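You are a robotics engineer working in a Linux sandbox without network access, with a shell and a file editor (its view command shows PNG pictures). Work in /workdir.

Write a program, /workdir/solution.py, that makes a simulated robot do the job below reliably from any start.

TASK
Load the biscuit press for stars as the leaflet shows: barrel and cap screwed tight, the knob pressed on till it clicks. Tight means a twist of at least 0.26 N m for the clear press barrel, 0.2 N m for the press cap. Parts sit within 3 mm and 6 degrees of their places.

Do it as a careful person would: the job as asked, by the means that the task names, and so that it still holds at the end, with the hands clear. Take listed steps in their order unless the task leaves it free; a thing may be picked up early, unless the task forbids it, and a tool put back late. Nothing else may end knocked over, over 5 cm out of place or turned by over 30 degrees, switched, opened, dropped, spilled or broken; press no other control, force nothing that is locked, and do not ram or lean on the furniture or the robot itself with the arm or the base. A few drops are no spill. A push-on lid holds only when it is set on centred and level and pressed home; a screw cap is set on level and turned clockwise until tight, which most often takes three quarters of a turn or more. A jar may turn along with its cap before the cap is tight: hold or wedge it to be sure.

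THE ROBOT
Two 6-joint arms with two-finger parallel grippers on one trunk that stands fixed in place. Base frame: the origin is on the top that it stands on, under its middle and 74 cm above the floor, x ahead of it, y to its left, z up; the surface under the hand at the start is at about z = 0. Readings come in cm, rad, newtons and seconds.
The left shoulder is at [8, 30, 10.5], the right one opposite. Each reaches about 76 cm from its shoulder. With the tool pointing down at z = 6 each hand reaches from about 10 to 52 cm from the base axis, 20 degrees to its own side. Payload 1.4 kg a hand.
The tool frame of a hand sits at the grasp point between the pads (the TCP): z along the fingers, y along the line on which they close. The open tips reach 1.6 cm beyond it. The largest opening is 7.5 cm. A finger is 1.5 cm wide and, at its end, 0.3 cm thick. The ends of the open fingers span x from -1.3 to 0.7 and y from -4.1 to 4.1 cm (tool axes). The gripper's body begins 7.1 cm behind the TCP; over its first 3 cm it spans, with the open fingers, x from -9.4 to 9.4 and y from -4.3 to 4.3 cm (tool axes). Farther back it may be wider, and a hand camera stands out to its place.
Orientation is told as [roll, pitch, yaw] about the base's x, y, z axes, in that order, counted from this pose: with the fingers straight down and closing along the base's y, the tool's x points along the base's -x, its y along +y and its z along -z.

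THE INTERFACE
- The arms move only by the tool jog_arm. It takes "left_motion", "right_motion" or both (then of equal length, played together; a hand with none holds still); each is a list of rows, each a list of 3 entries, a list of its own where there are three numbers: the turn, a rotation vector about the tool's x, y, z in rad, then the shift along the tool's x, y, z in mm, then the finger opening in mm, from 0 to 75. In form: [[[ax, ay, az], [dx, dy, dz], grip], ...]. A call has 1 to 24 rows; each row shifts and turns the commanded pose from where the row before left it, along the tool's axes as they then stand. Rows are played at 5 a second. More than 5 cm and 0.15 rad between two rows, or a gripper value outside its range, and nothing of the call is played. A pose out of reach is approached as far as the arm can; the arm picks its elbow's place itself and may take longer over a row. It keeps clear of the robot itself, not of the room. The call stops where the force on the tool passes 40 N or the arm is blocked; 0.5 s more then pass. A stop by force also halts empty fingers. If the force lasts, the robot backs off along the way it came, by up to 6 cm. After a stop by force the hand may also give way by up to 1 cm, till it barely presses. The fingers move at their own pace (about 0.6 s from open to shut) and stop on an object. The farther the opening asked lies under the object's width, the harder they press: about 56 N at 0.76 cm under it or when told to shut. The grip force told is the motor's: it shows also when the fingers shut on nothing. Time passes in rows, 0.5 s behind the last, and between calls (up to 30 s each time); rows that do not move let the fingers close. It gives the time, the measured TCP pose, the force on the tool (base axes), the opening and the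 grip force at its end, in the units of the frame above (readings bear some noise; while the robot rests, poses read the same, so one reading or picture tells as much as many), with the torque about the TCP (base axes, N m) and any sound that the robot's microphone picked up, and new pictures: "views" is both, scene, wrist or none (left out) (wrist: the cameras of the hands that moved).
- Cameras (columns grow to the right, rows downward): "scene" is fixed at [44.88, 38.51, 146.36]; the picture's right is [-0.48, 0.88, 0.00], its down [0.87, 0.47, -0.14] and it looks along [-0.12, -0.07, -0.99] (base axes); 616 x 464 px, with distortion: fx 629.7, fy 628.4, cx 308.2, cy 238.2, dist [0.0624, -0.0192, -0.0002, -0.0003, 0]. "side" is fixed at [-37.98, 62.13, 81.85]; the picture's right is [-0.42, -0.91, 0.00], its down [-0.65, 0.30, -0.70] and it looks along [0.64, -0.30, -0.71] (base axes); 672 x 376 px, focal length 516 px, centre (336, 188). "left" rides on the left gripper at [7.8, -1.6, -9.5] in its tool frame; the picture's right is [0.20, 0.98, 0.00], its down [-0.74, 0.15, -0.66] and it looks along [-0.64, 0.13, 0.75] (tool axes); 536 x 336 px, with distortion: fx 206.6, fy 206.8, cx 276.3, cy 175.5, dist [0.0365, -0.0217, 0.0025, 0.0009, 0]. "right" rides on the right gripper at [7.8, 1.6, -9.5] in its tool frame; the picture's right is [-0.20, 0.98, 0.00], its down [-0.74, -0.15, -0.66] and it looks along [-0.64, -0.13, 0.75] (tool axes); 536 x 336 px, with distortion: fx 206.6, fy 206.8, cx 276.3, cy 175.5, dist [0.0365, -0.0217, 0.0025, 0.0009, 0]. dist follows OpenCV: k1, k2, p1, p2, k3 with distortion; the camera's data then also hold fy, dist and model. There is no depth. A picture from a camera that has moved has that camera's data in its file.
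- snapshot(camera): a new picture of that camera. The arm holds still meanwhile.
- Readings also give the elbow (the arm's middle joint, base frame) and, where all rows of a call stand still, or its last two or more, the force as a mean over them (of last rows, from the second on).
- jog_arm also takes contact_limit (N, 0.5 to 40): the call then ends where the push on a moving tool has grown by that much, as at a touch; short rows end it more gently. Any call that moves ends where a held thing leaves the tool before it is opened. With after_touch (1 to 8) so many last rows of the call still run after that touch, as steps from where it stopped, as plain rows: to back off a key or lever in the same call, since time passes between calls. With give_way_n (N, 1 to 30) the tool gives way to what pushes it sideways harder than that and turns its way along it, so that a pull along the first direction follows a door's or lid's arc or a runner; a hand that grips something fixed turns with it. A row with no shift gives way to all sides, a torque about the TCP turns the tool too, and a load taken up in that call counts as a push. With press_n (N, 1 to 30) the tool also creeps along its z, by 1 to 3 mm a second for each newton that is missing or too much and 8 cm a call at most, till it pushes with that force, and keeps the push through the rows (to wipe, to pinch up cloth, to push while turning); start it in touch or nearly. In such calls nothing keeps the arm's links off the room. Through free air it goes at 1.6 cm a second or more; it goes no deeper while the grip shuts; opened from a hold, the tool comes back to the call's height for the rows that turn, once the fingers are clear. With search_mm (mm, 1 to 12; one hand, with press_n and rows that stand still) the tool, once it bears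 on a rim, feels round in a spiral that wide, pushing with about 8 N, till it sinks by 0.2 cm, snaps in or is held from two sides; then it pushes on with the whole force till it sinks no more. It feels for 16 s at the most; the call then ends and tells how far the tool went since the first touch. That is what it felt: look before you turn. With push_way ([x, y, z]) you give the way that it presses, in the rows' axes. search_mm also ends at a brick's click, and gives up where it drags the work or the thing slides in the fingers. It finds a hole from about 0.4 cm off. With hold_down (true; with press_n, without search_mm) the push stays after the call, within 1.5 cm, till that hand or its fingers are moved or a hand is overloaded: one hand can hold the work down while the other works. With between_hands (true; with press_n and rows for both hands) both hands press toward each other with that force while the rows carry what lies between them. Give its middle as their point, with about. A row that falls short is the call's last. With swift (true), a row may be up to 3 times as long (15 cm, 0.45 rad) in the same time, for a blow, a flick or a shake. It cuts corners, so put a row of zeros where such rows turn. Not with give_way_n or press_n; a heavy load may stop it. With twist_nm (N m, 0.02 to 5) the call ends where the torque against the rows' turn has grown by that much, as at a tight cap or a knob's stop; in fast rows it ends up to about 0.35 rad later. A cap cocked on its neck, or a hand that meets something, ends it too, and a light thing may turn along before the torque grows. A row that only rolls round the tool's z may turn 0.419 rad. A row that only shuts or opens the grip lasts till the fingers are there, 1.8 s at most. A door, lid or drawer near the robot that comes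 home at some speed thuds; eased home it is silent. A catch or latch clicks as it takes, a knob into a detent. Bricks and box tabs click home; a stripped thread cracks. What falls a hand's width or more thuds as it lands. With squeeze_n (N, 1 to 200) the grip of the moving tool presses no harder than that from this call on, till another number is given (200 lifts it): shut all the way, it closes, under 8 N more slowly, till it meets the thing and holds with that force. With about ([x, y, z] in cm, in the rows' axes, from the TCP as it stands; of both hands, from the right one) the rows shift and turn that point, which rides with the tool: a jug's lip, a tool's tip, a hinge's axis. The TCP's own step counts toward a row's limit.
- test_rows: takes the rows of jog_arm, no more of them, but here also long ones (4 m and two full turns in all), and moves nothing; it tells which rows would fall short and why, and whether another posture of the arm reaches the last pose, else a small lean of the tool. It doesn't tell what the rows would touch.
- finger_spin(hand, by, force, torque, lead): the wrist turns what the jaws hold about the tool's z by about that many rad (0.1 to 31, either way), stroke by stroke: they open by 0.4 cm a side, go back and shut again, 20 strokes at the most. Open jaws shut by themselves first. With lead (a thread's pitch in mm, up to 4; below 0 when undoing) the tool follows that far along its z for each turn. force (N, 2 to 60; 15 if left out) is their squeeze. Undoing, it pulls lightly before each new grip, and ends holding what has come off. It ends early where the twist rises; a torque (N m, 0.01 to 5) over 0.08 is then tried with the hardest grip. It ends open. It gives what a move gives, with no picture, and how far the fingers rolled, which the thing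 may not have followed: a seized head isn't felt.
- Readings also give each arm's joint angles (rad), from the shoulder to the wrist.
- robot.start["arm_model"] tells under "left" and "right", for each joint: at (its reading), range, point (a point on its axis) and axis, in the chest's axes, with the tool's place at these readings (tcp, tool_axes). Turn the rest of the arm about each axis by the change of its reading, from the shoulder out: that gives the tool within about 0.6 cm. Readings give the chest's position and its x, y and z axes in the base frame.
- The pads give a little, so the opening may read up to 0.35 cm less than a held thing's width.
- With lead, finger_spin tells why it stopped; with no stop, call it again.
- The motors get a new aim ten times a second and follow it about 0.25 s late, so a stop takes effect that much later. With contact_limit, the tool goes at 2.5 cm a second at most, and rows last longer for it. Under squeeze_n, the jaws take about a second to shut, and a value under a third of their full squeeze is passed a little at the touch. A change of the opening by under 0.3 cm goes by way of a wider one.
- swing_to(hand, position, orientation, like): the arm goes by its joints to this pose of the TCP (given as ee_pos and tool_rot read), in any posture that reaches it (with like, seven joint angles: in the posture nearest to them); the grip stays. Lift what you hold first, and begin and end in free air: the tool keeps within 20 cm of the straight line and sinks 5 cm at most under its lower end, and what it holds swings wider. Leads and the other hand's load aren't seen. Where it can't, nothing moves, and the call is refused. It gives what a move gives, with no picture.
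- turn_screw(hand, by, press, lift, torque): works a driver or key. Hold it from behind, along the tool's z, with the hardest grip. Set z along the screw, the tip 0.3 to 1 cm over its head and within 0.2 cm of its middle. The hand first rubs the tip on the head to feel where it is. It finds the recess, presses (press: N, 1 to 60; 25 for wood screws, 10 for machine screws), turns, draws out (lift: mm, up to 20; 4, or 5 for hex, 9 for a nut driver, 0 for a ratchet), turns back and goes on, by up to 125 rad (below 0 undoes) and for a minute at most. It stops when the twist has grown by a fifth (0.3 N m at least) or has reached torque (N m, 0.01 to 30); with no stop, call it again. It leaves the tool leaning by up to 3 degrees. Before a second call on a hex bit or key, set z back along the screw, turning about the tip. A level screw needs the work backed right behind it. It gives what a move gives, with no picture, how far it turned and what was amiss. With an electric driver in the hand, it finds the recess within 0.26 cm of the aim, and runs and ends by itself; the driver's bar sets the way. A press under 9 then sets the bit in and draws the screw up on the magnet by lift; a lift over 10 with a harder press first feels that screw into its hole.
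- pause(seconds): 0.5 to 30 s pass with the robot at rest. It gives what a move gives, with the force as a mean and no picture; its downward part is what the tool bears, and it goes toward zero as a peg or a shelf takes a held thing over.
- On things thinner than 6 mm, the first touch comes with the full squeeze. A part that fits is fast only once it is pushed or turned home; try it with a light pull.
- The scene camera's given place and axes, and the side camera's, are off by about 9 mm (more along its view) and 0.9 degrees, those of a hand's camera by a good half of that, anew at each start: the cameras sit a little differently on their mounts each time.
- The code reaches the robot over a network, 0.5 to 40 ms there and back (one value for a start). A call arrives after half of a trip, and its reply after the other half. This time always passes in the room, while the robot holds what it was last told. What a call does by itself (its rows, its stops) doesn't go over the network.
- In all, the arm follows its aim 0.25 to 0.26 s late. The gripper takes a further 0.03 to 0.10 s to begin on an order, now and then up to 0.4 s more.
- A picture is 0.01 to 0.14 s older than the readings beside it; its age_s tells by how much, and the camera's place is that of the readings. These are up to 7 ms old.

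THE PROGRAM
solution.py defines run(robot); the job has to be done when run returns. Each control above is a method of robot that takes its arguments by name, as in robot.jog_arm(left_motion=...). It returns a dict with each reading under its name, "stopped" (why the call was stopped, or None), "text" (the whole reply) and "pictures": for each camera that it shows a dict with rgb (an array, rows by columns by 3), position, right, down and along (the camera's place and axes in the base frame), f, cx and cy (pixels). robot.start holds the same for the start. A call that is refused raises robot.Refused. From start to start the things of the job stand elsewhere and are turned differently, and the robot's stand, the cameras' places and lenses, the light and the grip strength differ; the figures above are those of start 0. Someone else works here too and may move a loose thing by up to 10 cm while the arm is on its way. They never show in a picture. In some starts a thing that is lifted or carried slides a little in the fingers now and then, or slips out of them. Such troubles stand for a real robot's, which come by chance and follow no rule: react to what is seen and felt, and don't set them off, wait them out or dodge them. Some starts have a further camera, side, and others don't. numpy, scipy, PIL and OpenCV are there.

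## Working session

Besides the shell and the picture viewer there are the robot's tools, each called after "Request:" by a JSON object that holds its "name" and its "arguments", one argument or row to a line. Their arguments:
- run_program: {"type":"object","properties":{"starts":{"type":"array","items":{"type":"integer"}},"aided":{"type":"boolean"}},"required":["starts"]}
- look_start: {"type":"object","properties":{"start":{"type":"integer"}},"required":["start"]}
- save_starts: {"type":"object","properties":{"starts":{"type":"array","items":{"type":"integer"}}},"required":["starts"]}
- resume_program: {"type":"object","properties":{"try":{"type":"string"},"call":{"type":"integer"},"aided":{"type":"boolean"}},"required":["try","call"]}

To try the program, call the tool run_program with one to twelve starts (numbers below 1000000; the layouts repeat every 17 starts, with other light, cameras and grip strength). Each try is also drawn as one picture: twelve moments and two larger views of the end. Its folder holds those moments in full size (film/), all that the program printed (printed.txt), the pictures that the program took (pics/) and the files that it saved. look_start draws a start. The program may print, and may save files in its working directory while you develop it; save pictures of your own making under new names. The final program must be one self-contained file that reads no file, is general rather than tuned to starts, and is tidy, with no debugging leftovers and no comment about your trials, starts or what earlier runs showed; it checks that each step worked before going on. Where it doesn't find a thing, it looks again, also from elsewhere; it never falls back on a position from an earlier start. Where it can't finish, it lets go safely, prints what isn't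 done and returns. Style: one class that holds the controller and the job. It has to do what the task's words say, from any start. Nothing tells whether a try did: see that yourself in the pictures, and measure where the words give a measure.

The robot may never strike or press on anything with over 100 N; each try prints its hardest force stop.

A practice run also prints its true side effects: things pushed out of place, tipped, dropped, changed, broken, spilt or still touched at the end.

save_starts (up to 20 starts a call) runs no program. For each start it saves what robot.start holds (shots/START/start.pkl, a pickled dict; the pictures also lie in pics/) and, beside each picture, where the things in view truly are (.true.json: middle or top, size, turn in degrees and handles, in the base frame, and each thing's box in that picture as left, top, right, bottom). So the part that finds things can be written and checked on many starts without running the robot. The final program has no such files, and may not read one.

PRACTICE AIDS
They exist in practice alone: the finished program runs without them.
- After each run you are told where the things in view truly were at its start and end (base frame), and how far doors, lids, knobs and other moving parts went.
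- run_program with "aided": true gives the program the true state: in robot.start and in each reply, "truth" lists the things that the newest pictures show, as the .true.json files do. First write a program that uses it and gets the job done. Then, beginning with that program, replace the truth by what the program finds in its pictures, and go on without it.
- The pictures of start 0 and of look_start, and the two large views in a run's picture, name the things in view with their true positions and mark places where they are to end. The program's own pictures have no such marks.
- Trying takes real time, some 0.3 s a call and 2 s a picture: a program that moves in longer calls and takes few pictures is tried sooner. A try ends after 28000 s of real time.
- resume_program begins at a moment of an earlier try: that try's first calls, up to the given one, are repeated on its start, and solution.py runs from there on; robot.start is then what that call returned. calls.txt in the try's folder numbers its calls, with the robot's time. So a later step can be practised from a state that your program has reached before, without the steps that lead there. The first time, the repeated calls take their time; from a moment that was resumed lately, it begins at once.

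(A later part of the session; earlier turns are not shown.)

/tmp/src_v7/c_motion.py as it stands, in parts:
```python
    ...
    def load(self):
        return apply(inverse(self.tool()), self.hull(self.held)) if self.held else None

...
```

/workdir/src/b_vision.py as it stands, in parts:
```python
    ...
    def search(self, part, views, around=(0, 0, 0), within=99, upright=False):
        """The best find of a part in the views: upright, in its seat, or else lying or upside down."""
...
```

```bash
cd /workdir && python3 - <<'E'
import pickle,numpy as np,glob,re
np.set_printoptions(precision=2,suppress=True)
for f in sorted(glob.glob('/workdir/runs/04[1245]_*/log.pkl')):
    L=pickle.load(open(f,'rb')); J=[(i,o) for i,o in enumerate(L) if o['call']=='jog_arm' and 'left_motion' in o['kw']]
    q=np.array([o['left_joint angles'][4] for i,o in J])
    bad=[(i,round(o['left_joint angles'][4],2),re.search(r'row \d+: ([^(;]*)',o['text'])[1][:14]) for i,o in J if 'out of reach' in o['text']]
    print(f[14:-8],L[0]['arm_model']['left']['range'][4],'max q4 %.3f'%q.max(),'n>1.49:',(q>1.49).sum(),bad[:6])
E
```

```text
041_start12 [-1.53589, 1.53589] max q4 1.534 n>1.49: 7 [(403, 1.45, 'joint 4 at its'), (405, 1.45, 'joint 4 at its'), (409, 1.45, 'joint 4 at its'), (411, 1.46, 'joint 4 at its'), (415, 1.46, 'joint 4 at its'), (417, 1.46, 'joint 4 at its')]
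041_start4 [-1.53589, 1.53589] max q4 1.529 n>1.49: 7 [(447, 1.46, 'joint 4 at its'), (449, 1.46, 'joint 4 at its'), (453, 1.46, 'joint 4 at its'), (455, 1.46, 'joint 4 at its'), (459, 1.46, 'joint 4 at its'), (461, 1.46, 'joint 4 at its')]
041_start5 [-1.53589, 1.53589] max q4 1.527 n>1.49: 5 [(417, 1.45, 'joint 4 at its'), (419, 1.45, 'joint 4 at its'), (423, 1.45, 'joint 4 at its'), (425, 1.46, 'joint 4 at its'), (429, 1.46, 'joint 4 at its'), (431, 1.46, 'joint 4 at its')]
041_start9 [-1.53589, 1.53589] max q4 1.504 n>1.49: 15 [(480, 1.49, 'joint 4 at its'), (482, 1.49, 'joint 4 at its'), (486, 1.5, 'joint 4 at its'), (488, 1.5, 'joint 4 at its')]
042_start12 [-1.53589, 1.53589] max q4 1.520 n>1.49: 9 []
042_start13 [-1.53589, 1.53589] max q4 1.534 n>1.49: 23 []
042_start4 [-1.53589, 1.53589] max q4 1.534 n>1.49: 22 []
042_start5 [-1.53589, 1.53589] max q4 1.518 n>1.49: 9 []
044_start0 [-1.53589, 1.53589] max q4 1.511 n>1.49: 2 []
044_start2 [-1.53589, 1.53589] max q4 1.520 n>1.49: 1 []
044_start3 [-1.53589, 1.53589] max q4 1.504 n>1.49: 1 []
044_start5 [-1.53589, 1.53589] max q4 1.541 n>1.49: 15 []
045_start0 [-1.53589, 1.53589] max q4 1.546 n>1.49: 17 []
045_start2 [-1.53589, 1.53589] max q4 1.527 n>1.49: 19 []
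045_start3 [-1.53589, 1.53589] max q4 1.518 n>1.49: 14 []
045_start5 [-1.53589, 1.53589] max q4 1.517 n>1.49: 1 []
045_start7 [-1.53589, 1.53589] max q4 1.520 n>1.49: 5 []
045_start9 [-1.53589, 1.53589] max q4 1.484 n>1.49: 0 [(232, 1.47, 'joint 4 at its'), (236, 1.48, 'joint 4 at its'), (239, 1.48, 'joint 4 at its')]
```

```bash
cd /workdir && ls && wc -l src/*.py && diff <(cat /tmp/src_v7/*.py) <(cat src/*.py) | wc -l
```

```text
build.sh
exp1.py
exp10.py
exp11.py
exp2.py
exp3.py
exp4.py
exp5.py
exp6.py
exp7.py
exp8.py
exp9.py
expr.py
final.py
out
par.sh
pics
res.sh
runs
shots
solution.py
src
start0
tools
  252 src/a_head.py
  471 src/b_vision.py
  240 src/c_motion.py
  584 src/d_skills.py
  196 src/e_job.py
 1743 total
171
```

```bash
cd /workdir && cat src/a_head.py
```

```text
"""Load the biscuit press for stars: foot, star disc, ring, barrel, dough, plunger, cap, sleeve and knob.

The left arm does the work; the right one holds the foot while a thread is tightened. Every part is a body of
revolution. Its outline is matched in the hand camera's pictures, and a Kalman filter estimates from those
matches both where the parts are and how the arm's readings differ from its true pose.

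Lengths are in cm, angles in rad, poses are 4 x 4 matrices in the base frame. A step that does not work raises
RuntimeError and is tried again; a part that has been looked for everywhere raises LookupError.
"""
from types import SimpleNamespace as Record

import cv2
import numpy as np
from scipy.signal import argrelmin
from scipy.spatial.transform import Rotation

DEG = np.pi / 180
X, Y, Z = np.eye(3)
DOWN = np.diag([-1.0, 1.0, -1.0])           # tool axes with the fingers straight down
JOINTS = [0, 1, 3, 4, 5, 6]                 # the third of the seven listed joints is fixed
FRICTION = np.array([5, 7.5, 8, 5, 5, 5]) * 1e-3    # how far each joint trails its command
STIFFNESS = np.array([80, 80, 80, 10, 10, 10]) * 100     # N cm for each rad that a joint is held off its aim
STRAIGHTEST = 0.5                           # the least bend of the elbow that the arm can be relied on to hold
ELBOW_DROP = (0.4, 0.7, 1.1, 1.6), (6.2, 3.7, 2.2, 0)   # at these bends its housing hangs so far below the model's
LASH = np.array([1.6, 0, 0, 0, 1.4, 0]) * 1e-3      # and how far its link trails the joint

# Half sections (radius, height), outer side going up. A third entry marks a rounded corner.
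DISC = [[(0, 0), (2.44, 0), (2.44, 0.38, 1), (0, 0.38)]]
GLASS = [(2.3, 0.84), (2.5, 0.84), (2.5, 9.53), (2.3, 9.53)]
PARTS = {
    'foot': ('red', [[(2.65, 0), (3.69, 0), (3.69, 0.47), (2.99, 0.47), (2.99, 3.2), (2.65, 3.2), (2.65, 1.6),
                      (1.87, 1.6), (1.87, 1.3), (2.65, 1.3)]]),
    'star disc': ('yellow', DISC),
    'ring': ('black', [[(2.14, 0, 1), (2.49, 0, 1), (2.49, 0.32, 1), (2.14, 0.32, 1)]]),
    'barrel': ('clear', [[(2.18, 0), (2.51, 0), (2.51, 0.84), (2.18, 0.84)], GLASS,
                         [(2.31, 9.53), (2.55, 9.53), (2.55, 11), (2.31, 11)]]),
    'dough': ('yellow', [[(0, 0), (1.82, 0, 1), (2.05, 0.3, 1), (2.05, 8.7, 1), (1.82, 9, 1), (0, 9)]]),
    'plunger': ('white', [[(0, 0), (2.13, 0), (2.13, 1.1), (0.49, 1.1, 1), (0.49, 9.78, 1), (0.4, 9.87), (0, 9.87)]]),
    'cap': ('red', [[(2.62, 0), (2.99, 0), (2.99, 1.7), (1.2, 1.7), (1.2, 2.75), (0.58, 2.75), (0.58, 1.2),
                     (2.62, 1.2)]]),
    'sleeve': ('yellow', [[(0.6, 0), (1, 0), (1, 2.17), (0.6, 2.17)]]),
    'knob': ('black', [[(0.55, 0), (1.26, 0), (1.26, 1.98, 1), (1.97, 1.98, 1), (1.97, 2.82, 1), (1.8, 3.07, 1),
                        (1.1, 3.3, 1), (0, 3.4), (0, 1.6), (0.55, 1.6, 1)]]),
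    'ribbon disc': ('green', DISC),
    'clover disc': ('blue', DISC),
}

# One finger, with y counted from its inner face: the edges that the camera sees, and its bulk.
FINGER_EDGES = [((0.68, 2.2, -4.76), (0.68, 0.76, -1.33), 16), ((0.67, 0.71, -1.13), (0.66, 0.28, 1.33), 10),
                ((0.65, 0.25, 1.49), (0.53, 0.04, 1.57), 3), ((-1.44, 0.02, 0.47), (-3.8, 0.16, -2.13), 12)]
FINGER_BULK = [(0.7, 0, 1.6), (0.7, 0.3, 1.6), (-0.9, 0, 1.4), (0.7, 2.4, -5.2), (0.7, 2.6, -7.4), (0.7, 0, -7.4),
               (-4.8, 0, -3), (-6, 2.4, -5.2)]

# The filter's state: errors of the arm and of the camera's mount, then six numbers for each part.
OFFSET, PLAY, SAG, STAND, WRIST, MOUNT = (slice(a, b) for a, b in
                                          ((0, 6), (6, 12), (12, 18), (18, 24), (24, 30), (30, 36)))
ARM_SPREAD = np.r_[np.array([0.8, 1, 1, 3, 2, 2]) * DEG, [0.1 * DEG] * 6, 0, [0.4 * DEG] * 3, 0, 0,
                   2, 2, 1, 0.5 * DEG, 1 * DEG, 0, [0.2] * 3, [0.5 * DEG] * 3, [0.55] * 3, [0.5 * DEG] * 3]
SEEN, SURE = 0.25, 0.42                     # the evidence that bears out an expected part, and a new find
FAR = 60                                    # the farthest that a part is looked for from
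CELL = 12                                   # places of the table's grid, each way, that share one outline
TABLE = np.stack(np.mgrid[:20 * CELL, :12 * CELL, :1], -1)[:, :, 0] * 0.4 - [18, 12, 0]
REST = 1.8                                  # the height of the rest that the discs lie on

# Spheres (x, y, z, radius) that cover a finger, and the rest of the hand with its camera.
FINGER_SPHERES = np.array([(x, size, z, size) for z, far, size in
                           ((1.4, -0.9, 0.18), (0.5, -1.5, 0.24), (-0.8, -2.6, 0.35), (-2.3, -4, 0.6), (-4, -5.5, 1),
                            (-5.8, -7, 1.3)) for x in np.linspace(0.7 - size, far + size, 3)])
HAND_SPHERES = np.array([(x, y, -8.6, 1.6) for x in (-0.6, -3.1, -5.6, -8) for y in (-4.6, -2.3, 0, 2.3, 4.6)] +
                        [(-4.4, 0, -12, 3.6), (-4.4, 0, -16.5, 4), (8.2, -0.8, -10, 3), (5, -0.8, -12.5, 1.3),
                         (2, -0.8, -14, 1.3)])
# The hand as the robot itself takes it when it keeps clear of its own arm: wide open.
OPEN_HAND = np.vstack([(FINGER_SPHERES + [0, 3.75, 0, 0]) * [1, side, 1, 1] for side in (1, -1)] +
                      [HAND_SPHERES[:20], (8.5, -2, -14.7, 1.9)])

# How each part is gripped: the height of the pads on it, its width there, the squeeze and the tool's best tilts.
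PAD = np.array([-0.2, 0, 0.6])
TIPS = np.array([[-0.9, 0, 1.6], [0.7, 0, 1.6]])
GRIPS = {'foot': (2.4, 5.95, 60, (10, 20, 30)), 'star disc': (0.85, 4.85, 25, (0, 8, 16)),
         'ring': (0.85, 4.9, 25, (0, 8, 16)), 'barrel': (9.9, 5.1, 60, (16, 20, 24)),
         'dough': (8.3, 3.68, 15, (22, 26, 30, 34, 38)), 'plunger': (6.8, 0.95, 45, (22, 26, 30)),
         'cap': (1.5, 5.95, 60, (18, 21, 24, 27)), 'sleeve': (1.55, 1.95, 60, (21, 24, 27, 30)),
         'knob': (2.6, 3.9, 60, (22, 26, 30))}
# Where each part belongs: the height of its lower end over the foot's.
SEATS = {'star disc': 1.6, 'ring': 2.0, 'barrel': 2.4, 'dough': 2.0, 'plunger': 11.0, 'cap': 12.2, 'sleeve': 15.0,
         'knob': 19.3}
TURNS, PITCH = 3, 0.2                       # of both threads
TIGHT = 0.55                                # N m: what either thread needs, and as much again for friction
# Where the left hand holds the press for the right one, and the right arm's way up between wall and leaflet.
MEETING = (32, 17.3, 20.2, -22 * DEG, -24 * DEG, 0)
RISING = np.array([(-0.11, 0.45, 1.28, 1.43, 1.57, 0), (-0.13, -0.25, 1.35, 1.35, 1.57, 0)])
WAITING = np.array([0, -0.2, 1.55, 0.2, 1.55, -0.45])
# Ways across the table: direct, or at some shares of the way with the arm raised or folded.
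RAISED, FOLDED = (0.2, 1.2, 0.8, 1.57), (-0.7, 1.6, 1.3, 1.57)
DETOURS = [((), RAISED), ((0.5,), RAISED), ((0.1,), RAISED), ((0.9,), RAISED), ((0.1, 0.9), FOLDED), ((0, 1), FOLDED)]
PARKED = np.array([0.9, *FOLDED, 0])
HEADINGS = np.arange(-180, 180, 6) * DEG
# Where the hand looks from: distance and bearing from the arm's base, outward tilt and roll.
SURVEY = [(44, -10, 14, -30), (36, -30, 7, -60), (44, -20, 14, 30), (44, -8, 14, 45), (36, 0, 7, 90), (28, 10, 7, 90),
          (30, 5, 7, 0), (16, 30, 7, 0), (16, 5, 7, 40), (24, -20, 7, -20), (16, -25, 7, -30), (22, -45, 7, 10),
          (16, -50, 7, 60), (16, -70, 7, 30), (16, -72, 7, 90)]
STANDING = np.array([1, 1, 0.02, 0, 0, 0])  # the ways in which a standing part can be off
SLIDING = np.array([0.35, 0.02, 0.35, DEG, 7 * DEG, DEG])       # and one that slides between the pads


def norm(v):
    return np.linalg.norm(v, axis=-1)


def unit(v):
    return v / (norm(v)[..., None] + 1e-12)


def turn(vector):
    """Rotation matrices of rotation vectors."""
    vector = np.asarray(vector, float)
    k = np.cross(np.eye(3), vector[..., None, :])
    angle = norm(vector)[..., None, None] / np.pi
    return np.eye(3) + np.sinc(angle) * k + np.sinc(angle / 2) ** 2 / 2 * k @ k


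def pose(position=(0, 0, 0), axes=np.eye(3)):
    out = np.zeros(np.broadcast_shapes(np.shape(position)[:-1], np.shape(axes)[:-2]) + (4, 4))
    out[..., :3, :3], out[..., :3, 3], out[..., 3, 3] = axes, position, 1
    return out


def nudge(six):
    """The pose of a shift and a rotation vector."""
    return pose(six[..., :3], turn(six[..., 3:]))


def change(a, b):
    """The shift and rotation vector from pose a to pose b, in their common frame."""
    r = b[..., :3, :3] @ np.swapaxes(a[..., :3, :3], -1, -2)
    spin = Rotation.from_matrix(r.reshape(-1, 3, 3)).as_rotvec().reshape(r.shape[:-1])
    return np.concatenate([b[..., :3, 3] - a[..., :3, 3], spin], -1)


def apply(frame, points):
    """Points (n x 3) of a frame, or of each of a stack of frames, in the frame's parent."""
    return points @ np.swapaxes(frame[..., :3, :3], -1, -2) + frame[..., None, :3, 3]


def revolve(radius, height, angle):
    return np.stack(np.broadcast_arrays(radius * np.cos(angle), radius * np.sin(angle), height), -1)


def sample(image, pixels):
    """Values of an image at rows of sub-pixel places."""
    flat = pixels.reshape(-1, pixels.shape[-2], 2).astype(np.float32)
    blocks = [cv2.remap(image, flat[i:i + 30000], None, cv2.INTER_LINEAR, borderMode=cv2.BORDER_REPLICATE)
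              for i in range(0, len(flat), 30000)]
    return np.concatenate(blocks).reshape(*pixels.shape[:-1], -1)


inverse = np.linalg.inv
SPINS = pose(axes=turn(np.arange(0, 360, 15)[:, None] * DEG * Z))


class BiscuitPress:
    """The controller of one arm, and the job. The left arm's controller commands the right one's as `other`."""

    def __init__(self, robot, side='left'):
        self.robot, self.side = robot, side
        start = robot.start
        model, chest = start['arm_model'][side], np.array(start['chest position'])
        self.home = np.array(model['at'])[JOINTS]
        self.limits = np.array(model['range'])[JOINTS]
        self.limits[2, 0] = STRAIGHTEST
        self.pivots = np.array(model['point'])[JOINTS] + chest
        self.axes = unit(np.array(model['axis'])[JOINTS])
        self.home_tool = pose(model['tcp'] + chest, Rotation.from_matrix(np.transpose(model['tool_axes'])).as_matrix())
        self.base = self.pivots[0] * [1, 1, 0]

        self.parts = {name: self.make_part(name) for name in PARTS}
        spread = np.r_[ARM_SPREAD, np.zeros(6 * len(PARTS))]
        self.state, self.covariance = np.zeros(len(spread)), np.diag(spread ** 2)
        self.joints = np.array(start[side + '_joint angles'])[JOINTS]
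        self.lash = np.zeros(6)
        self.read(start)
        self.aim, self.bias, self.opening, self.push = self.joints, np.zeros(6), 7.5, 0
        # At the start the fingertips are where they are read, give or take little.
        tools = self.tool(self.joints, 1e-5 * np.eye(len(spread) + 1, len(spread), -1))
        rates = (tools[1:, :3, 3] - tools[0, :3, 3]) / 1e-5
        self.covariance = self.fuse(rates @ rates.T / 0.2 ** 2, self.state, self.state)[1]

        lens = start['pictures'][side]
        self.focal, self.centre = np.array([lens['f'], lens.get('fy', lens['f'])]), np.array([lens['cx'], lens['cy']])
        self.distortion = lens.get('dist', [0] * 5)
        axes = Rotation.from_matrix(np.transpose([lens['right'], lens['down'], lens['along']])).as_matrix()
        self.mount = inverse(self.reading(self.joints)) @ pose(lens['position'], axes)
        self.view = self.held = self.busy = None
        self.leaflet = self.rest = None
        self.surveying, self.retreat, self.clicked = True, [], False
        self.other = type(self)(robot, 'right') if side == 'left' else None

    # ------------------------------------------------------------------ the arm's geometry

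    def links(self, joints):
        """How far each link has moved from its place in the arm model."""
        spin = turn(self.axes * (joints - self.home)[..., None])
        steps = pose(self.pivots - (spin @ self.pivots[..., None])[..., 0], spin)
        for j in range(1, 6):
            steps[..., j, :, :] = steps[..., j - 1, :, :] @ steps[..., j, :, :]
        return steps

    def reading(self, joints):
        """The tool's pose as the robot reads it at these joint angles."""
        return self.links(joints)[..., 5, :, :] @ self.home_tool

    def skeleton(self, joints):
        """A point on each joint's axis, and the axes."""
        links = self.links(joints)
        return apply(links, self.pivots[:, None])[..., 0, :], (links[..., :3, :3] @ self.axes[..., None])[..., 0]

    def tool(self, joints=None, state=None):
        """The tool's true pose at these joint readings."""
        joints = self.joints if joints is None else joints
        state = self.state if state is None else state
        points, axes = self.skeleton(joints)
        weight = apply(self.reading(joints), np.array([[-4.4, 0, -12]]))
        load = (np.cross(weight - points, -Z) * axes).sum(-1) / 20 - [0, 1.3, 1, 0, 0, 0]
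        bent = joints + state[..., OFFSET] + state[..., PLAY] + state[..., SAG] * load
        stand = pose(self.base) @ nudge(state[..., STAND]) @ pose(-self.base)
        return stand @ self.reading(bent) @ nudge(state[..., WRIST])

    def camera(self, joints, state=None):
        state = self.state if state is None else state
        return self.tool(joints, state) @ self.mount @ nudge(state[..., MOUNT])

    def solve(self, goal, guess=None):
        """Joint readings that put the tool truly at the goals, and how far they stay from the joints' ends."""
        if guess is None:
            wrist = apply(goal, np.array([[-4.4, 0, -16.0]]))[..., 0, :] - self.base
            guess = np.zeros(goal.shape[:-2] + (6,)) + [0, 0.1, 1.5, 1.2, np.pi / 2, 0]
            guess[..., 0] = -np.arctan2(wrist[..., 1], wrist[..., 0])
            guess[..., 5] = (change(self.reading(guess), goal)[..., 3:] * self.axes[5]).sum(-1)
        joints, scale = np.zeros(goal.shape[:-2] + (6,)) + guess, np.array([0.05, 0.05, 0.05, 1, 1, 1])
        for _ in range(20):
            tool, (points, axes) = self.tool(joints), self.skeleton(joints)
            miss = change(tool, goal) * scale
            if np.abs(miss).max() < 1e-4:
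                break
            rates = np.concatenate([np.cross(axes, tool[..., None, :3, 3] - points), axes], -1) * scale
            damped = rates @ np.swapaxes(rates, -1, -2) + 1e-4 * np.eye(6)
            step = np.linalg.solve(damped, rates @ miss[..., None])[..., 0]
            joints = joints + step / np.maximum(1, np.abs(step).max(-1, keepdims=True) / 0.5)
        joints = (joints + np.pi) % (2 * np.pi) - np.pi
        room = np.minimum(joints - self.limits[:, 0], self.limits[:, 1] - joints).min(-1)
        return joints, np.where(np.abs(miss).max(-1) < 2e-3, room, -1.0)
```

```bash
cd /workdir && cat src/b_vision.py
```

```text
    # ------------------------------------------------------------------ the parts

    @staticmethod
    def make_part(*names):
        """Sample a part's section, with any others in their seats on it: rims, sides, skin and where it is solid."""
        colour, pitch = PARTS[names[0]][0], 0.22 if len(names) == 1 else 0.5
        pieces = [(section, np.array([corner[:2] for corner in section]) + [0, SEATS[name] if k else 0.0], name)
                  for k, name in enumerate(names) for section in PARTS[name][1]]
        radius, height = np.vstack([piece[1] for piece in pieces]).max(0)
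        solid, opaque = np.zeros((2, int(height * 50) + 10, int(radius * 50) + 10), np.uint8)
        rims, sides, skin, drums = [], [], [], []
        for section, corners, name in pieces:
            along = np.roll(corners, -1, 0) - corners
            normals = unit(along)[:, ::-1] * [1, -1]
            filled = np.where(corners[:, :1] == 0, corners - [0.1, 0], corners)
            for image in [solid] if section is GLASS else [solid, opaque]:
                cv2.fillPoly(image, [np.int32(np.round((filled * 50 + 4) * 16))], 1, shift=4)
            for i, corner in enumerate(corners):
                count = int(max(4.4, corner[0] * 6.16) / pitch) if corner[0] and section is not GLASS else 0
                rims += [(*corner, (k + 0.5) * 2 * np.pi / count, *normals[i - 1], *normals[i], len(section[i]) == 2)
                         for k in range(count)]
                if along[i, 1] > 0 and corner[0] > 0:
                    drums.append((max(corner[0], corner[0] + along[i, 0]), corner[1], corner[1] + along[i, 1]))
                count = int(norm(along[i]) / pitch + (len(names) > 1) / 2)
                for k in range(count):
                    r, z = corner + along[i] * (k + 0.5) / count
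                    if r and (normals[i, 0] > 0.5 or section is not GLASS):
                        sides.append((r, z, *normals[i]))
                        skin += [(r, z, (len(skin) + j) * 2.4, *normals[i])
                                 for j in range(int(r * 6) * (PARTS[name][0] == colour))]
        skin = np.array(skin)[np.linspace(0, len(skin) - 1, 120).astype(int)]
        solid, opaque = (cv2.erode(image, np.ones((3, 3))) > 0 for image in (solid, opaque))
        first = len(ARM_SPREAD) + 6 * list(PARTS).index(names[0])
        squat = 1 < height < 2.5 * radius   # such a part may land any way up, and looks much the same in all
        return Record(name=names[0], names=names, colour=colour, radius=radius, height=height, rims=np.array(rims).T,
                      sides=np.array(sides).T, skin=skin.T, solid=solid, opaque=opaque, drums=drums, squat=squat,
                      slot=slice(first, first + 6), rest=None, parent=None, turns=0, tried=[], mishaps=0,
                      lost=False, done=False)

    def known(self):
        return [part for part in self.parts.values() if part.rest is not None and not part.lost]

    def members(self, part):
        """A part and all that is mounted on it, from the bottom up."""
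        return [part] + [other for other in self.known() if other.parent == part.name]

    def whole(self, part):
        """The same as one body, for seeing it from afar."""
        return self.make_part(*[member.name for member in self.members(part)])

    def where(self, part, joints=None, state=None):
        """A part's pose: z along its axis, the origin in the middle of its lower end."""
        state = self.state if state is None else state
        return self.frame_of(part.parent, joints, state) @ nudge(state[..., part.slot]) @ part.rest

    def middle(self, part):
        return apply(self.where(part), Z[None] * part.height / 2)[0]

    def top(self, part):
        return apply(self.where(part), Z[None] * part.height)[0]

    def frame_of(self, parent, joints=None, state=None):
        if parent == 'hand':
            return self.tool(joints, state)
        return self.where(self.parts[parent], joints, state) if parent else np.eye(4)

    def assume(self, part, local, spread, parent=None, pivot=None):
        """Take a part to be at a pose in its parent's frame, give or take a shift and a turn about the pivot."""
        pivot = local[:3, 3] if pivot is None else np.array(pivot, float)
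        part.parent, part.rest = parent, pose(-pivot) @ local
        self.state[part.slot] = [*pivot, 0, 0, 0]
        self.covariance[part.slot] = self.covariance[:, part.slot] = 0
        self.doubt(part, spread)

    def doubt(self, part, spread):
        self.covariance[part.slot, part.slot] += np.diag(np.square(spread))

    @staticmethod
    def blocks(part, points, eye, through_glass=False):
        """Whether the part lies between each point and the eye, in its frame."""
        ways, middle, size = unit(eye - points), Z * part.height / 2, np.hypot(part.radius, part.height / 2)
        nearest = ((middle - points) * ways).sum(1)
        close = (norm(points + nearest[:, None] * ways - middle) < size) & (nearest > -size)
        steps = np.maximum(nearest[close, None] - size, 0.07) + np.arange(0, 2 * size, 0.1)
        trail = points[close, None] + steps[..., None] * ways[close, None]
        cells = np.int32(np.stack([trail[..., 2], np.hypot(trail[..., 0], trail[..., 1])], -1) * 50 + 4.5)
        cells = np.clip(cells, 0, np.array(part.solid.shape) - 1)
        close[close] = (part.opaque if through_glass else part.solid)[cells[..., 0], cells[..., 1]].any(1)
        return close

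    def outline(self, part, eye):
        """Points on the part's edges, their directions, and points on its skin, as seen from the eye."""
        out, bearing = np.hypot(eye[0], eye[1]), np.arctan2(eye[1], eye[0])

        def faces(r, z, angle, nr, nz):
            return nr * (out * np.cos(angle) - r) + nz * (eye[2] - z) > 0

        r, z, angle = part.rims[:3]
        before, after = faces(r, z, angle, *part.rims[3:5]), faces(r, z, angle, *part.rims[5:7])
        shown = (before != after) | (before & (part.rims[7] > 0))
        points = [revolve(r, z, bearing + angle)[shown]]
        along = [revolve(1, 0, bearing + angle + np.pi / 2)[shown]]
        r, z, nr, nz = part.sides
        cosine = (nr * r + nz * (z - eye[2])) / (nr * out + 1e-9)
        shown = np.abs(cosine) < 1
        for side in (1, -1):
            angle = bearing + side * np.arccos(cosine[shown])
            points.append(revolve(r[shown], z[shown], angle))
            along.append(revolve(-nz[shown], nr[shown], angle))
        r, z, angle = part.skin[:3]
        skin = revolve(r, z, bearing + angle)[faces(*part.skin)]
        points, along = np.vstack(points), np.vstack(along)
        shown = ~self.blocks(part, points, eye, through_glass=True)
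        return points[shown], along[shown], skin[~self.blocks(part, skin, eye)]

    # ------------------------------------------------------------------ pictures

    def project(self, points):
        """Pixels of points in the camera's frame."""
        flat = points[..., :2] / np.maximum(points[..., 2:], 0.1)
        r2 = np.minimum(flat[..., :1] ** 2 + flat[..., 1:] ** 2, 3)
        k1, k2, p1, p2, k3 = self.distortion
        gain = 1 + r2 * (k1 + r2 * (k2 + r2 * k3)) + 2 * np.clip(flat @ [p2, p1], -1, 1)[..., None]
        return (flat * gain + r2 * [p2, p1]) * self.focal + self.centre

    def develop(self, picture):
        """Prepare a picture of the hand camera: its colours, and the direction of its edges, sharp and blurred."""
        image = cv2.GaussianBlur(picture['rgb'].astype(np.float32), (0, 0), 0.7)
        dx, dy = (cv2.Sobel(image, -1, k, 1 - k, scale=0.125) for k in (1, 0))
        xx, xy, yy = (dx * dx).sum(2), (dx * dy).sum(2), (dy * dy).sum(2)
        grain = np.dstack([xx - yy, 2 * xy]) / (xx + yy + 40)[..., None]
        crest = (xx + yy) / (cv2.dilate(xx + yy, np.ones((3, 3))) + 1e-3)
        view = Record(joints=self.joints, width=self.width, image=image, soft=cv2.GaussianBlur(grain, (0, 0), 2) * 1.5,
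                      grain=grain * np.minimum(1.25 * crest, 1)[..., None])
        self.mask_hand(view)
        return view

    def mask_hand(self, view):
        """Mark the pixels that the hand leaves free."""
        free = np.zeros(view.image.shape[:2], np.uint8)
        free[2:, 2:-2] = 1
        seen = inverse(self.mount @ nudge(self.state[MOUNT]))
        for side in (1, -1):
            corners = self.project(apply(seen, (np.array(FINGER_BULK) + Y * view.width / 2) * [1, side, 1]))
            cv2.fillConvexPoly(free, cv2.convexHull(np.int32(np.round(corners))), 0)
        free[int(self.project(apply(seen, np.array([[0.7, 0, -5.6]])))[0, 1]):] = 0
        view.free = cv2.erode(free, np.ones((5, 5))) > 0

    @staticmethod
    def unmasked(view, pixels):
        cells = np.int32(np.clip(pixels + 0.5, 0, np.array(view.free.shape[::-1]) - 1))
        return view.free[cells[..., 1], cells[..., 0]]

    def sight(self, part, seen, view, others=()):
        """What a view should show of a part whose pose in the camera's frame is `seen`, in that frame."""
        points, along, skin = self.outline(part, inverse(seen)[:3, 3])
        stride = max(1, int(norm(seen[:3, 3]) / 18), len(points) // 200)
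        points, along, skin = apply(seen, points[::stride]), along[::stride] @ seen[:3, :3].T, apply(seen, skin)
        both = np.vstack([points, skin])
        shown = self.unmasked(view, self.project(both))
        in_glass = part.name == 'dough' and part.parent == 'foot' and not self.parts['dough'].done
        for other, placed in others:
            if shown.any():
                back = inverse(placed)
                shown[shown] = ~self.blocks(other, apply(back, both[shown]), back[:3, 3], in_glass)
        shown, skin = shown[:len(points)], skin[shown[len(points):]]
        mirroring = part.name == 'sleeve' and part.parent == 'foot'      # brass on the red cap
        faint = in_glass or 'barrel' in part.names or part.name == 'plunger' and part.parent is not None
        return Record(points=points[shown], normals=self.normals(points[shown], along[shown]), skin=skin,
                      share=shown.mean() if shown.sum() >= 8 else 0, middle=apply(seen, Z[None] * part.height / 2)[0],
                      colour='orange' if mirroring else part.colour, gain=1.25 if faint else 1)

    def normals(self, points, along):
        return unit(self.project(points + 0.01 * along) - self.project(points))[:, ::-1] * [1, -1]

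    def finger_sight(self, view, seen):
        """The same for the fingers, given the tool's pose in the camera's frame."""
        points = np.vstack([np.linspace(a, b, count) for a, b, count in FINGER_EDGES]) + Y * view.width / 2
        along = np.vstack([[np.subtract(b, a)] * count for a, b, count in FINGER_EDGES])
        points = apply(seen, np.vstack([points, points * [1, -1, 1]]))
        along = np.vstack([along, along * [1, -1, 1]]) @ seen[:3, :3].T
        return Record(points=points, normals=self.normals(points, along), skin=points[:0], share=1,
                      middle=seen[:3, 3], gain=1)

    @staticmethod
    def coloured(values, colour):
        """How well pixel values fit a colour, from 0 to 1."""
        r, g, b = np.moveaxis(values + 8, -1, 0)
        margin = {'red': lambda: (r - np.maximum(g, b)) / r - 0.15,
                  'yellow': lambda: np.minimum((g - b) / r - 0.06, np.minimum(g / r - 0.55, 1.08 - g / r)),
                  'orange': lambda: np.minimum((g - b) / r - 0.09, 1.08 - g / r),
                  'green': lambda: np.minimum((g - r) / g - 0.12, (g - b) / g - 0.03),
                  'blue': lambda: np.minimum((b - r) / b - 0.18, (b - g) / b - 0.05),
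                  'black': lambda: (150 - values.max(-1)) / 400,
                  'white': lambda: np.minimum(np.minimum(r, b) / 255 - 0.35, 0.3 - np.abs(r - b) / r),
                  'clear': lambda: np.minimum(g / 255 - 0.15, 0.4 - np.abs(r - b) / r)}[colour]()
        return np.clip(margin / 0.08, 0, 1)

    def evidence(self, view, sight, moves, soft=False):
        """How well a view bears out a sight, from 0 to 1, for each of some small moves about its middle."""
        def pixels(points, most):
            points = points[::1 + len(points) // most]
            return self.project(points + moves[:, None, :3] + np.cross(moves[:, None, 3:], points - sight.middle))

        nx, ny = sight.normals[::1 + len(sight.points) // 70].T
        grain = sample(view.soft if soft else view.grain, pixels(sight.points, 70))
        score = np.maximum((grain[..., 0] * (nx * nx - ny * ny) + grain[..., 1] * 2 * nx * ny).mean(1), 0)
        if len(sight.skin) > 3:
            score = score * self.coloured(sample(view.image, pixels(sight.skin, 24)), sight.colour).mean(1)
        return score * sight.gain

    def lock_on(self, view, sight, covariance):
        """The likeliest move of a sight within its uncertainty, and the evidence for it."""
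        values, vectors = np.linalg.eigh(covariance + np.diag([0.04] * 3 + [0] * 3) ** 2)
        root = vectors * np.sqrt(np.maximum(values, 0))
        moves = root.T[:, None]
        shift = self.project(sight.points + moves[..., :3] + np.cross(moves[..., 3:], sight.points - sight.middle))
        blur = np.sqrt((norm(shift - self.project(sight.points)) ** 2).mean(1)) + 1e-6
        random, best, reach = np.random.default_rng(0), np.zeros((1, 6)), 1.5 * blur.max()
        while True:
            count = int(np.clip(30 * reach ** 2, 60, 2000))
            tries = best[np.arange(count) % len(best)] + random.normal(size=(count, 6)) * np.minimum(1.5, reach / blur)
            tries = np.vstack([best, tries])
            score = self.evidence(view, sight, tries @ root.T, soft=reach > 2.5)
            order = np.argsort(0.006 * (tries ** 2).sum(1) - score)
            if reach < 0.7:
                return root @ tries[order[0]], score[order[0]]
            best, reach = tries[order[:5]], min(reach / 2, 3)

    @staticmethod
    def find_edges(view, pixels, normals, reach):
        """Along each normal: how far off the likeliest edge is, and its contrast (above 0 if it brightens)."""
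        steps = np.arange(-reach - 0.75, reach + 0.8, 0.25)
        lines = pixels[:, None] + steps[:, None] * normals[:, None]
        profile = sum(sample(view.image, lines + k * normals[:, None, ::-1] * [1, -1]) for k in (-1, 0, 1)) / 3
        slope = profile[:, 4:] - profile[:, :-4]
        contrast, steps = norm(slope), steps[2:-2]
        peaks = (contrast[:, 1:-1] >= contrast[:, :-2]) & (contrast[:, 1:-1] > contrast[:, 2:])
        merit = peaks * np.sqrt(contrast[:, 1:-1]) * np.exp(-(steps[1:-1] / reach) ** 2)
        row, at = np.arange(len(pixels)), merit.argmax(1) + 1
        a, b, c = contrast[row, at - 1], contrast[row, at], contrast[row, at + 1]
        offset = steps[at] + 0.125 * (a - c) / np.minimum(a - 2 * b + c, -1e-3)
        found = merit.max(1) > 0
        return offset * found, b * np.sign(slope[row, at].sum(1)) * found

    # ------------------------------------------------------------------ the filter

    def predict(self, view, state, part):
        """The sight of a part, or else of the fingers, and how it moves with the state."""
        states = state + 1e-5 * np.eye(len(state) + 1, len(state), -1)
        back = inverse(self.camera(view.joints, states))
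        if part:
            seen = back @ self.where(part, view.joints, states)
            others = [(other, back[0] @ self.where(other, view.joints, state)) for other in self.known()
                      if other.name not in part.names]
            squeezed = view.width / (2 * part.radius) if part is self.held and part.name == 'dough' else 1
            sight = self.sight(part, seen[0] * [1, squeezed, 1, 1], view, others)
        else:
            seen = back @ self.tool(view.joints, states)
            sight = self.finger_sight(view, seen[0])
        seen = seen @ pose(apply(inverse(seen[0]), sight.middle[None])[0])
        sight.rates = change(seen[0], seen[1:]).T / 1e-5
        return sight

    def measure(self, view, sight, reach, move):
        """The information matrix and vector that the edges near a moved sight give about a change of the state."""
        arms = sight.points - sight.middle
        points = sight.points + move[:3] + np.cross(move[3:], arms)
        pixels = self.project(points)
        offset, contrast = self.find_edges(view, pixels, sight.normals, reach)
        pull = np.stack([((self.project(points + 1e-3 * axis) - pixels) * sight.normals).sum(1)
                         for axis in (X, Y, Z)], 1) / 1e-3
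        rows = np.c_[pull, np.cross(arms, pull), np.sign(contrast)]     # the last column: bright sides bloom
        weight = contrast ** 2 / (contrast ** 2 + 150) / (1 + (offset / (0.4 * reach)) ** 2) / 0.7 ** 2
        weight *= min(1, 120 / (weight.sum() + 1e-9))
        h, g = rows.T @ (rows * weight[:, None]), rows.T @ (weight * (offset + rows[:, :6] @ move))
        bloom = h[:6, 6] / (h[6, 6] + 1 / 0.25 ** 2)
        h, g = h[:6, :6] - np.outer(bloom, h[6, :6]), g[:6] - bloom * g[6]
        return sight.rates.T @ h @ sight.rates, sight.rates.T @ g

    def fuse(self, matrix, vector, around):
        """The state and covariance after a measurement that was taken around another state."""
        covariance = np.linalg.solve(np.eye(len(around)) + self.covariance @ matrix, self.covariance)
        covariance = (covariance + covariance.T) / 2
        return self.state + covariance @ (vector + matrix @ (around - self.state)), covariance

    def drift(self, moved):
        """The play in the joints changes as they move."""
        keep = np.ones(len(self.state))
        keep[PLAY] = np.exp(-np.abs(moved) / 0.03 - norm(moved) / 0.5)
        self.state[PLAY] -= self.lash
        self.state, self.covariance = self.state * keep, self.covariance * np.outer(keep, keep)
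        self.covariance[PLAY, PLAY] += np.diag((1 - keep[PLAY] ** 2) * ARM_SPREAD[PLAY] ** 2)
        self.lash = np.clip(self.lash - moved, -LASH, LASH)
        self.state[PLAY] += self.lash

    def root(self, part):
        """The part that a part moves with."""
        return self.parts.get(part.parent, part)

    def jump(self, part):
        """How far a part may slide in the fingers, or be pushed on the table, between two pictures."""
        return SLIDING if part.parent == 'hand' else 0.5 * STANDING + [0, 0, 0, 0, 0, 0.1 * (part.rest[2, 2] < 0.9)]

    def notice(self, view, part):
        """The evidence for a part in view. Its place is doubted if it is near and fits much better a little way off."""
        sight = self.predict(view, self.state, part)
        if sight.share < 0.2:
            return None
        usual = sight.rates @ self.covariance @ sight.rates.T
        here = self.lock_on(view, sight, usual)[1]
        if not part or sight.share < 0.3 or norm(sight.middle) > 24 or (part.height < 1 and part.parent == 'foot'):
            return here
        part = self.root(part)
        rates = sight.rates[:, part.slot] * self.jump(part)
        there = self.lock_on(view, sight, usual + rates @ rates.T)[1]
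        if there < max(SURE, here + 0.2):
            return here
        self.doubt(part, self.jump(part))
        self.note(f'JUMP {part.name} {here:.2f} {there:.2f}')
        return there

    def match(self, view, part):
        """Update the filter by a part, or the fingers, if a view bears it out. Returns the evidence."""
        state, covariance, sight = self.state, self.covariance, self.predict(view, self.state, part)
        move, score = self.lock_on(view, sight, sight.rates @ covariance @ sight.rates.T) if sight.share else (None, 0)
        for reach in (2.5, 2, 1.5):
            if score > SEEN and sight.share:
                state, covariance = self.fuse(*self.measure(view, sight, reach, move), state)
                sight, move = self.predict(view, state, part), np.zeros(6)
        self.state, self.covariance = state, covariance
        return score

    def track(self, view, names):
        """Match all that is in a view. The plainest come first, as each match narrows the search for the next."""
        scores = {name: score for name in names if (score := self.notice(view, self.parts.get(name))) is not None}
        names = sorted(scores, key=scores.get, reverse=True)
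        view.shown = {name: self.match(view, self.parts.get(name)) for name in names}
        self.mask_hand(view)

    # ------------------------------------------------------------------ searching the pictures

    @staticmethod
    def propped(part, tilts):
        """Poses of a part that touches the table: its top tilted towards x, its middle over the origin."""
        r, z = part.rims[:2, :, None]
        heights = (r * np.sin(tilts) - (z - part.height / 2) * np.cos(tilts)).max(0)
        return pose(np.outer(heights, Z), turn(np.outer(tilts, Y))) @ pose(-Z * part.height / 2)

    def lying(self, part):
        """A part's pose at rest on its side, followed by poses that are tilted farther but still fall into it."""
        poses = self.propped(part, np.arange(55, 135, 0.25) * DEG)
        heights = apply(poses, Z[None] * part.height / 2)[:, 0, 2]
        rest = min(argrelmin(heights)[0], key=heights.item)
        rising = np.cumprod(np.diff(heights[rest:]) > 0).sum()
        return poses[rest:rest + rising:40][:4]

    @staticmethod
    def worth(sight):
        """How much a sight counts: less where it is far off or partly hidden."""
        return min(1, sight.share + 0.2) * min(1, (30 / norm(sight.middle)) ** 0.5)

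    def scan(self, part, attitude, views, area):
        """For each place of the table's grid: how much the views suggest that the part is there in an attitude."""
        offsets = (TABLE[:CELL, :CELL] - TABLE[:CELL, :CELL].mean((0, 1))).reshape(-1, 3)
        cells = np.argwhere(area.reshape(len(area) // CELL, CELL, -1, CELL).any((1, 3))) * CELL
        placed = pose(TABLE[cells[:, 0], cells[:, 1]] - offsets[0]) @ attitude
        total = np.zeros(area.shape)
        for view in views:
            back = inverse(self.camera(view.joints))
            moves = np.c_[offsets @ back[:3, :3].T, 0 * offsets]
            middles = apply(back @ placed, Z[None] * part.height / 2) + moves[:, :3]
            shown = self.unmasked(view, self.project(middles)) & (middles[..., 2] > 4) & (norm(middles) < FAR)
            scores, worths = np.zeros((2, *area.shape), np.float32)
            for k in np.flatnonzero(shown.any(1)):
                sight, (i, j) = self.sight(part, back @ placed[k], view), cells[k]
                if sight.share > 0.3:
                    scores[i:i + CELL, j:j + CELL].flat = self.evidence(view, sight, moves, soft=True)
                    worths[i:i + CELL, j:j + CELL].flat = self.worth(sight) * shown[k]
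            total += worths * (0.7 * cv2.dilate(scores, np.ones((3, 3))) + 0.3 * scores - 0.22)
        return total * area

    def suppose(self, part, local, spread, views, parent=None):
        """How well the views bear out that a part is near a pose, and what would follow from it."""
        before = self.state, self.covariance, part.rest, part.parent
        self.state, self.covariance = self.state.copy(), self.covariance.copy()
        self.assume(part, local, spread, parent, apply(local, Z[None] * part.height / 2)[0])
        sights = [(self.predict(view, self.state, part), view) for view in views]
        sights = [(self.worth(sight) ** 3, view) for sight, view in sights
                  if sight.share > 0.3 and norm(sight.middle) < FAR]
        total = np.array([0, 0.1])
        for worth, view in sorted(sights, key=lambda pair: -pair[0])[:5]:
            self.drift(np.full(6, 0.5))
            score = self.match(view, part)
            self.doubt(part, np.multiply(spread, 0.5 * (score < SURE)))
            total += worth * np.array([score, 1])
        self.drift(np.full(6, 0.5))
        find = Record(score=total[0] / total[1], place=self.middle(part), upright=local[2, 2] > 0.9,
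                      belief=(self.state, self.covariance, part.rest, parent))
        self.state, self.covariance, part.rest, part.parent = before
        return find

    def candidates(self, part, attitudes, views, area):
        """The likeliest finds of a part in some attitudes. What lies on its side is tried both ways round."""
        maps, finds = np.array([self.scan(part, attitude, views, area) for attitude in attitudes]), []
        least = 0.02
        for _ in range(6):
            if maps.max() > least:
                k, i, j = np.unravel_index(maps.argmax(), maps.shape)
                for attitude in attitudes[k % 12::12]:
                    spread = [0.8, 0.8, 0.02, 0, 0, 0.12 * (attitude[2, 2] < 0.9)]
                    finds.append(self.suppose(part, pose(TABLE[i, j]) @ attitude, spread, views))
                least = max(least, 0.4 * maps.max() * (finds[-1].score > SEEN))
                maps[:, norm(TABLE - TABLE[i, j]) < 2] = 0
        return finds

    def search(self, part, views, around=(0, 0, 0), within=99, upright=False):
        """The best find of a part in the views: upright, in its seat, or else lying or upside down."""
        near = (np.abs(norm(TABLE - self.base) - 39) < 31) & (norm(TABLE - np.multiply(around, [1, 1, 0])) < within)
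        for other in self.known():
            if other is not part and other.parent is None:
                near &= self.to_part(other, TABLE + 0.2 * Z + self.where(other)[2, 3] * Z) > 0.7 * part.radius
        table = near & (self.to_room(TABLE + 0.5 * Z) > 0)
        body, finds = self.whole(part), [Record(score=0, upright=True)]
        if part.height < 1:
            finds += self.candidates(body, [pose(Z * REST)], views, table if self.rest is None else near & ~table)
        if part.height > 1 or self.rest is not None:
            finds += self.candidates(body, [pose()], views, table)
        if part.name in SEATS and (part is self.busy or part.parent == 'foot'):
            spread = [0.15, 0.15, 0.4, 0.2, 0.2, 0] if part.height < 1 else [0.1, 0.1, 0.4, 0.02, 0.02, 0]
            finds.append(self.suppose(body, pose(Z * (SEATS[part.name] + 0.3)), spread, views, 'foot'))
        if part.height > 1 and not upright and max(find.score for find in finds) < SURE:
            finds += self.candidates(body, SPINS @ self.lying(body)[0], views, table)
            finds += self.candidates(body, self.propped(body, np.pi), views, table) if body.squat else []
        best = max(finds, key=lambda find: find.score)
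        if body.squat and not upright and best.score > SEEN and best.place[2] < 2 * body.radius:
            return max([best] + self.any_way_up(body, best.place, views), key=lambda find: find.score)
        return best

    def any_way_up(self, part, place, views):
        """Finds of a part at a place in all the attitudes that it can rest in. The knob also rests on its rim."""
        sides = self.lying(part)[[0, -1] if part.name == 'knob' else [0]]
        attitudes = [*self.propped(part, np.array([0, np.pi])), *np.vstack(SPINS[::2] @ sides[:, None])]
        return [self.suppose(part, pose(place * [1, 1, 0]) @ attitude, [0.5, 0.5, 0.02, 0, 0, 0.2], views)
                for attitude in attitudes]

    def find_leaflet(self, views):
        """Fit the leaflet's lower edge and sides. It leans back on the right of the parts, facing them."""
        edges = np.linspace([(-21, 0, 0), (-21, 0, 0), (21, 0, 0)], [(21, 0, 0), (-21, 0, 24), (21, 0, 24)], 14, axis=1)
        random, spread = np.random.default_rng(0), np.array([20, 10, 20 * DEG])
        tries = [38, -2, 0] + random.uniform(-1, 1, (12000, 3)) * spread
        for size in (0.06, 0.04, 0.02, 0.01, 0.005):
            frames = pose(tries * [1, 1, 0], turn(tries[:, 2:] * Z) @ turn(X * 35.5 * DEG))
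            scores = np.zeros(len(tries))
            for view in views:
                seen = inverse(self.camera(view.joints)) @ frames
                points = apply(seen, edges.reshape(-1, 3)).reshape(-1, *edges.shape)
                pixels = self.project(points)
                dx, dy = np.moveaxis(unit(np.gradient(pixels, axis=2)), -1, 0)
                grain = sample(view.soft, pixels)
                shown = self.unmasked(view, pixels) & (points[..., 2] > 5)
                scores += (shown * (grain[..., 0] * (dy * dy - dx * dx) - grain[..., 1] * 2 * dx * dy)).sum((1, 2))
            best = tries[np.argsort(-scores)[:int(800 * size)]]
            tries = np.vstack([best, best[np.arange(1000) % len(best)] + random.normal(size=(1000, 3)) * size * spread])
        self.leaflet = frames[scores.argmax()]

    def find_rest(self):
        """The rest lies under the row of discs."""
        row = np.array([self.middle(part) * [1, 1, 0] for part in self.known() if part.height < 1])
        along = np.linalg.svd(row - row.mean(0))[2][0]
        self.rest = pose(row.mean(0), turn(Z * np.arctan2(along[1], along[0])))
```

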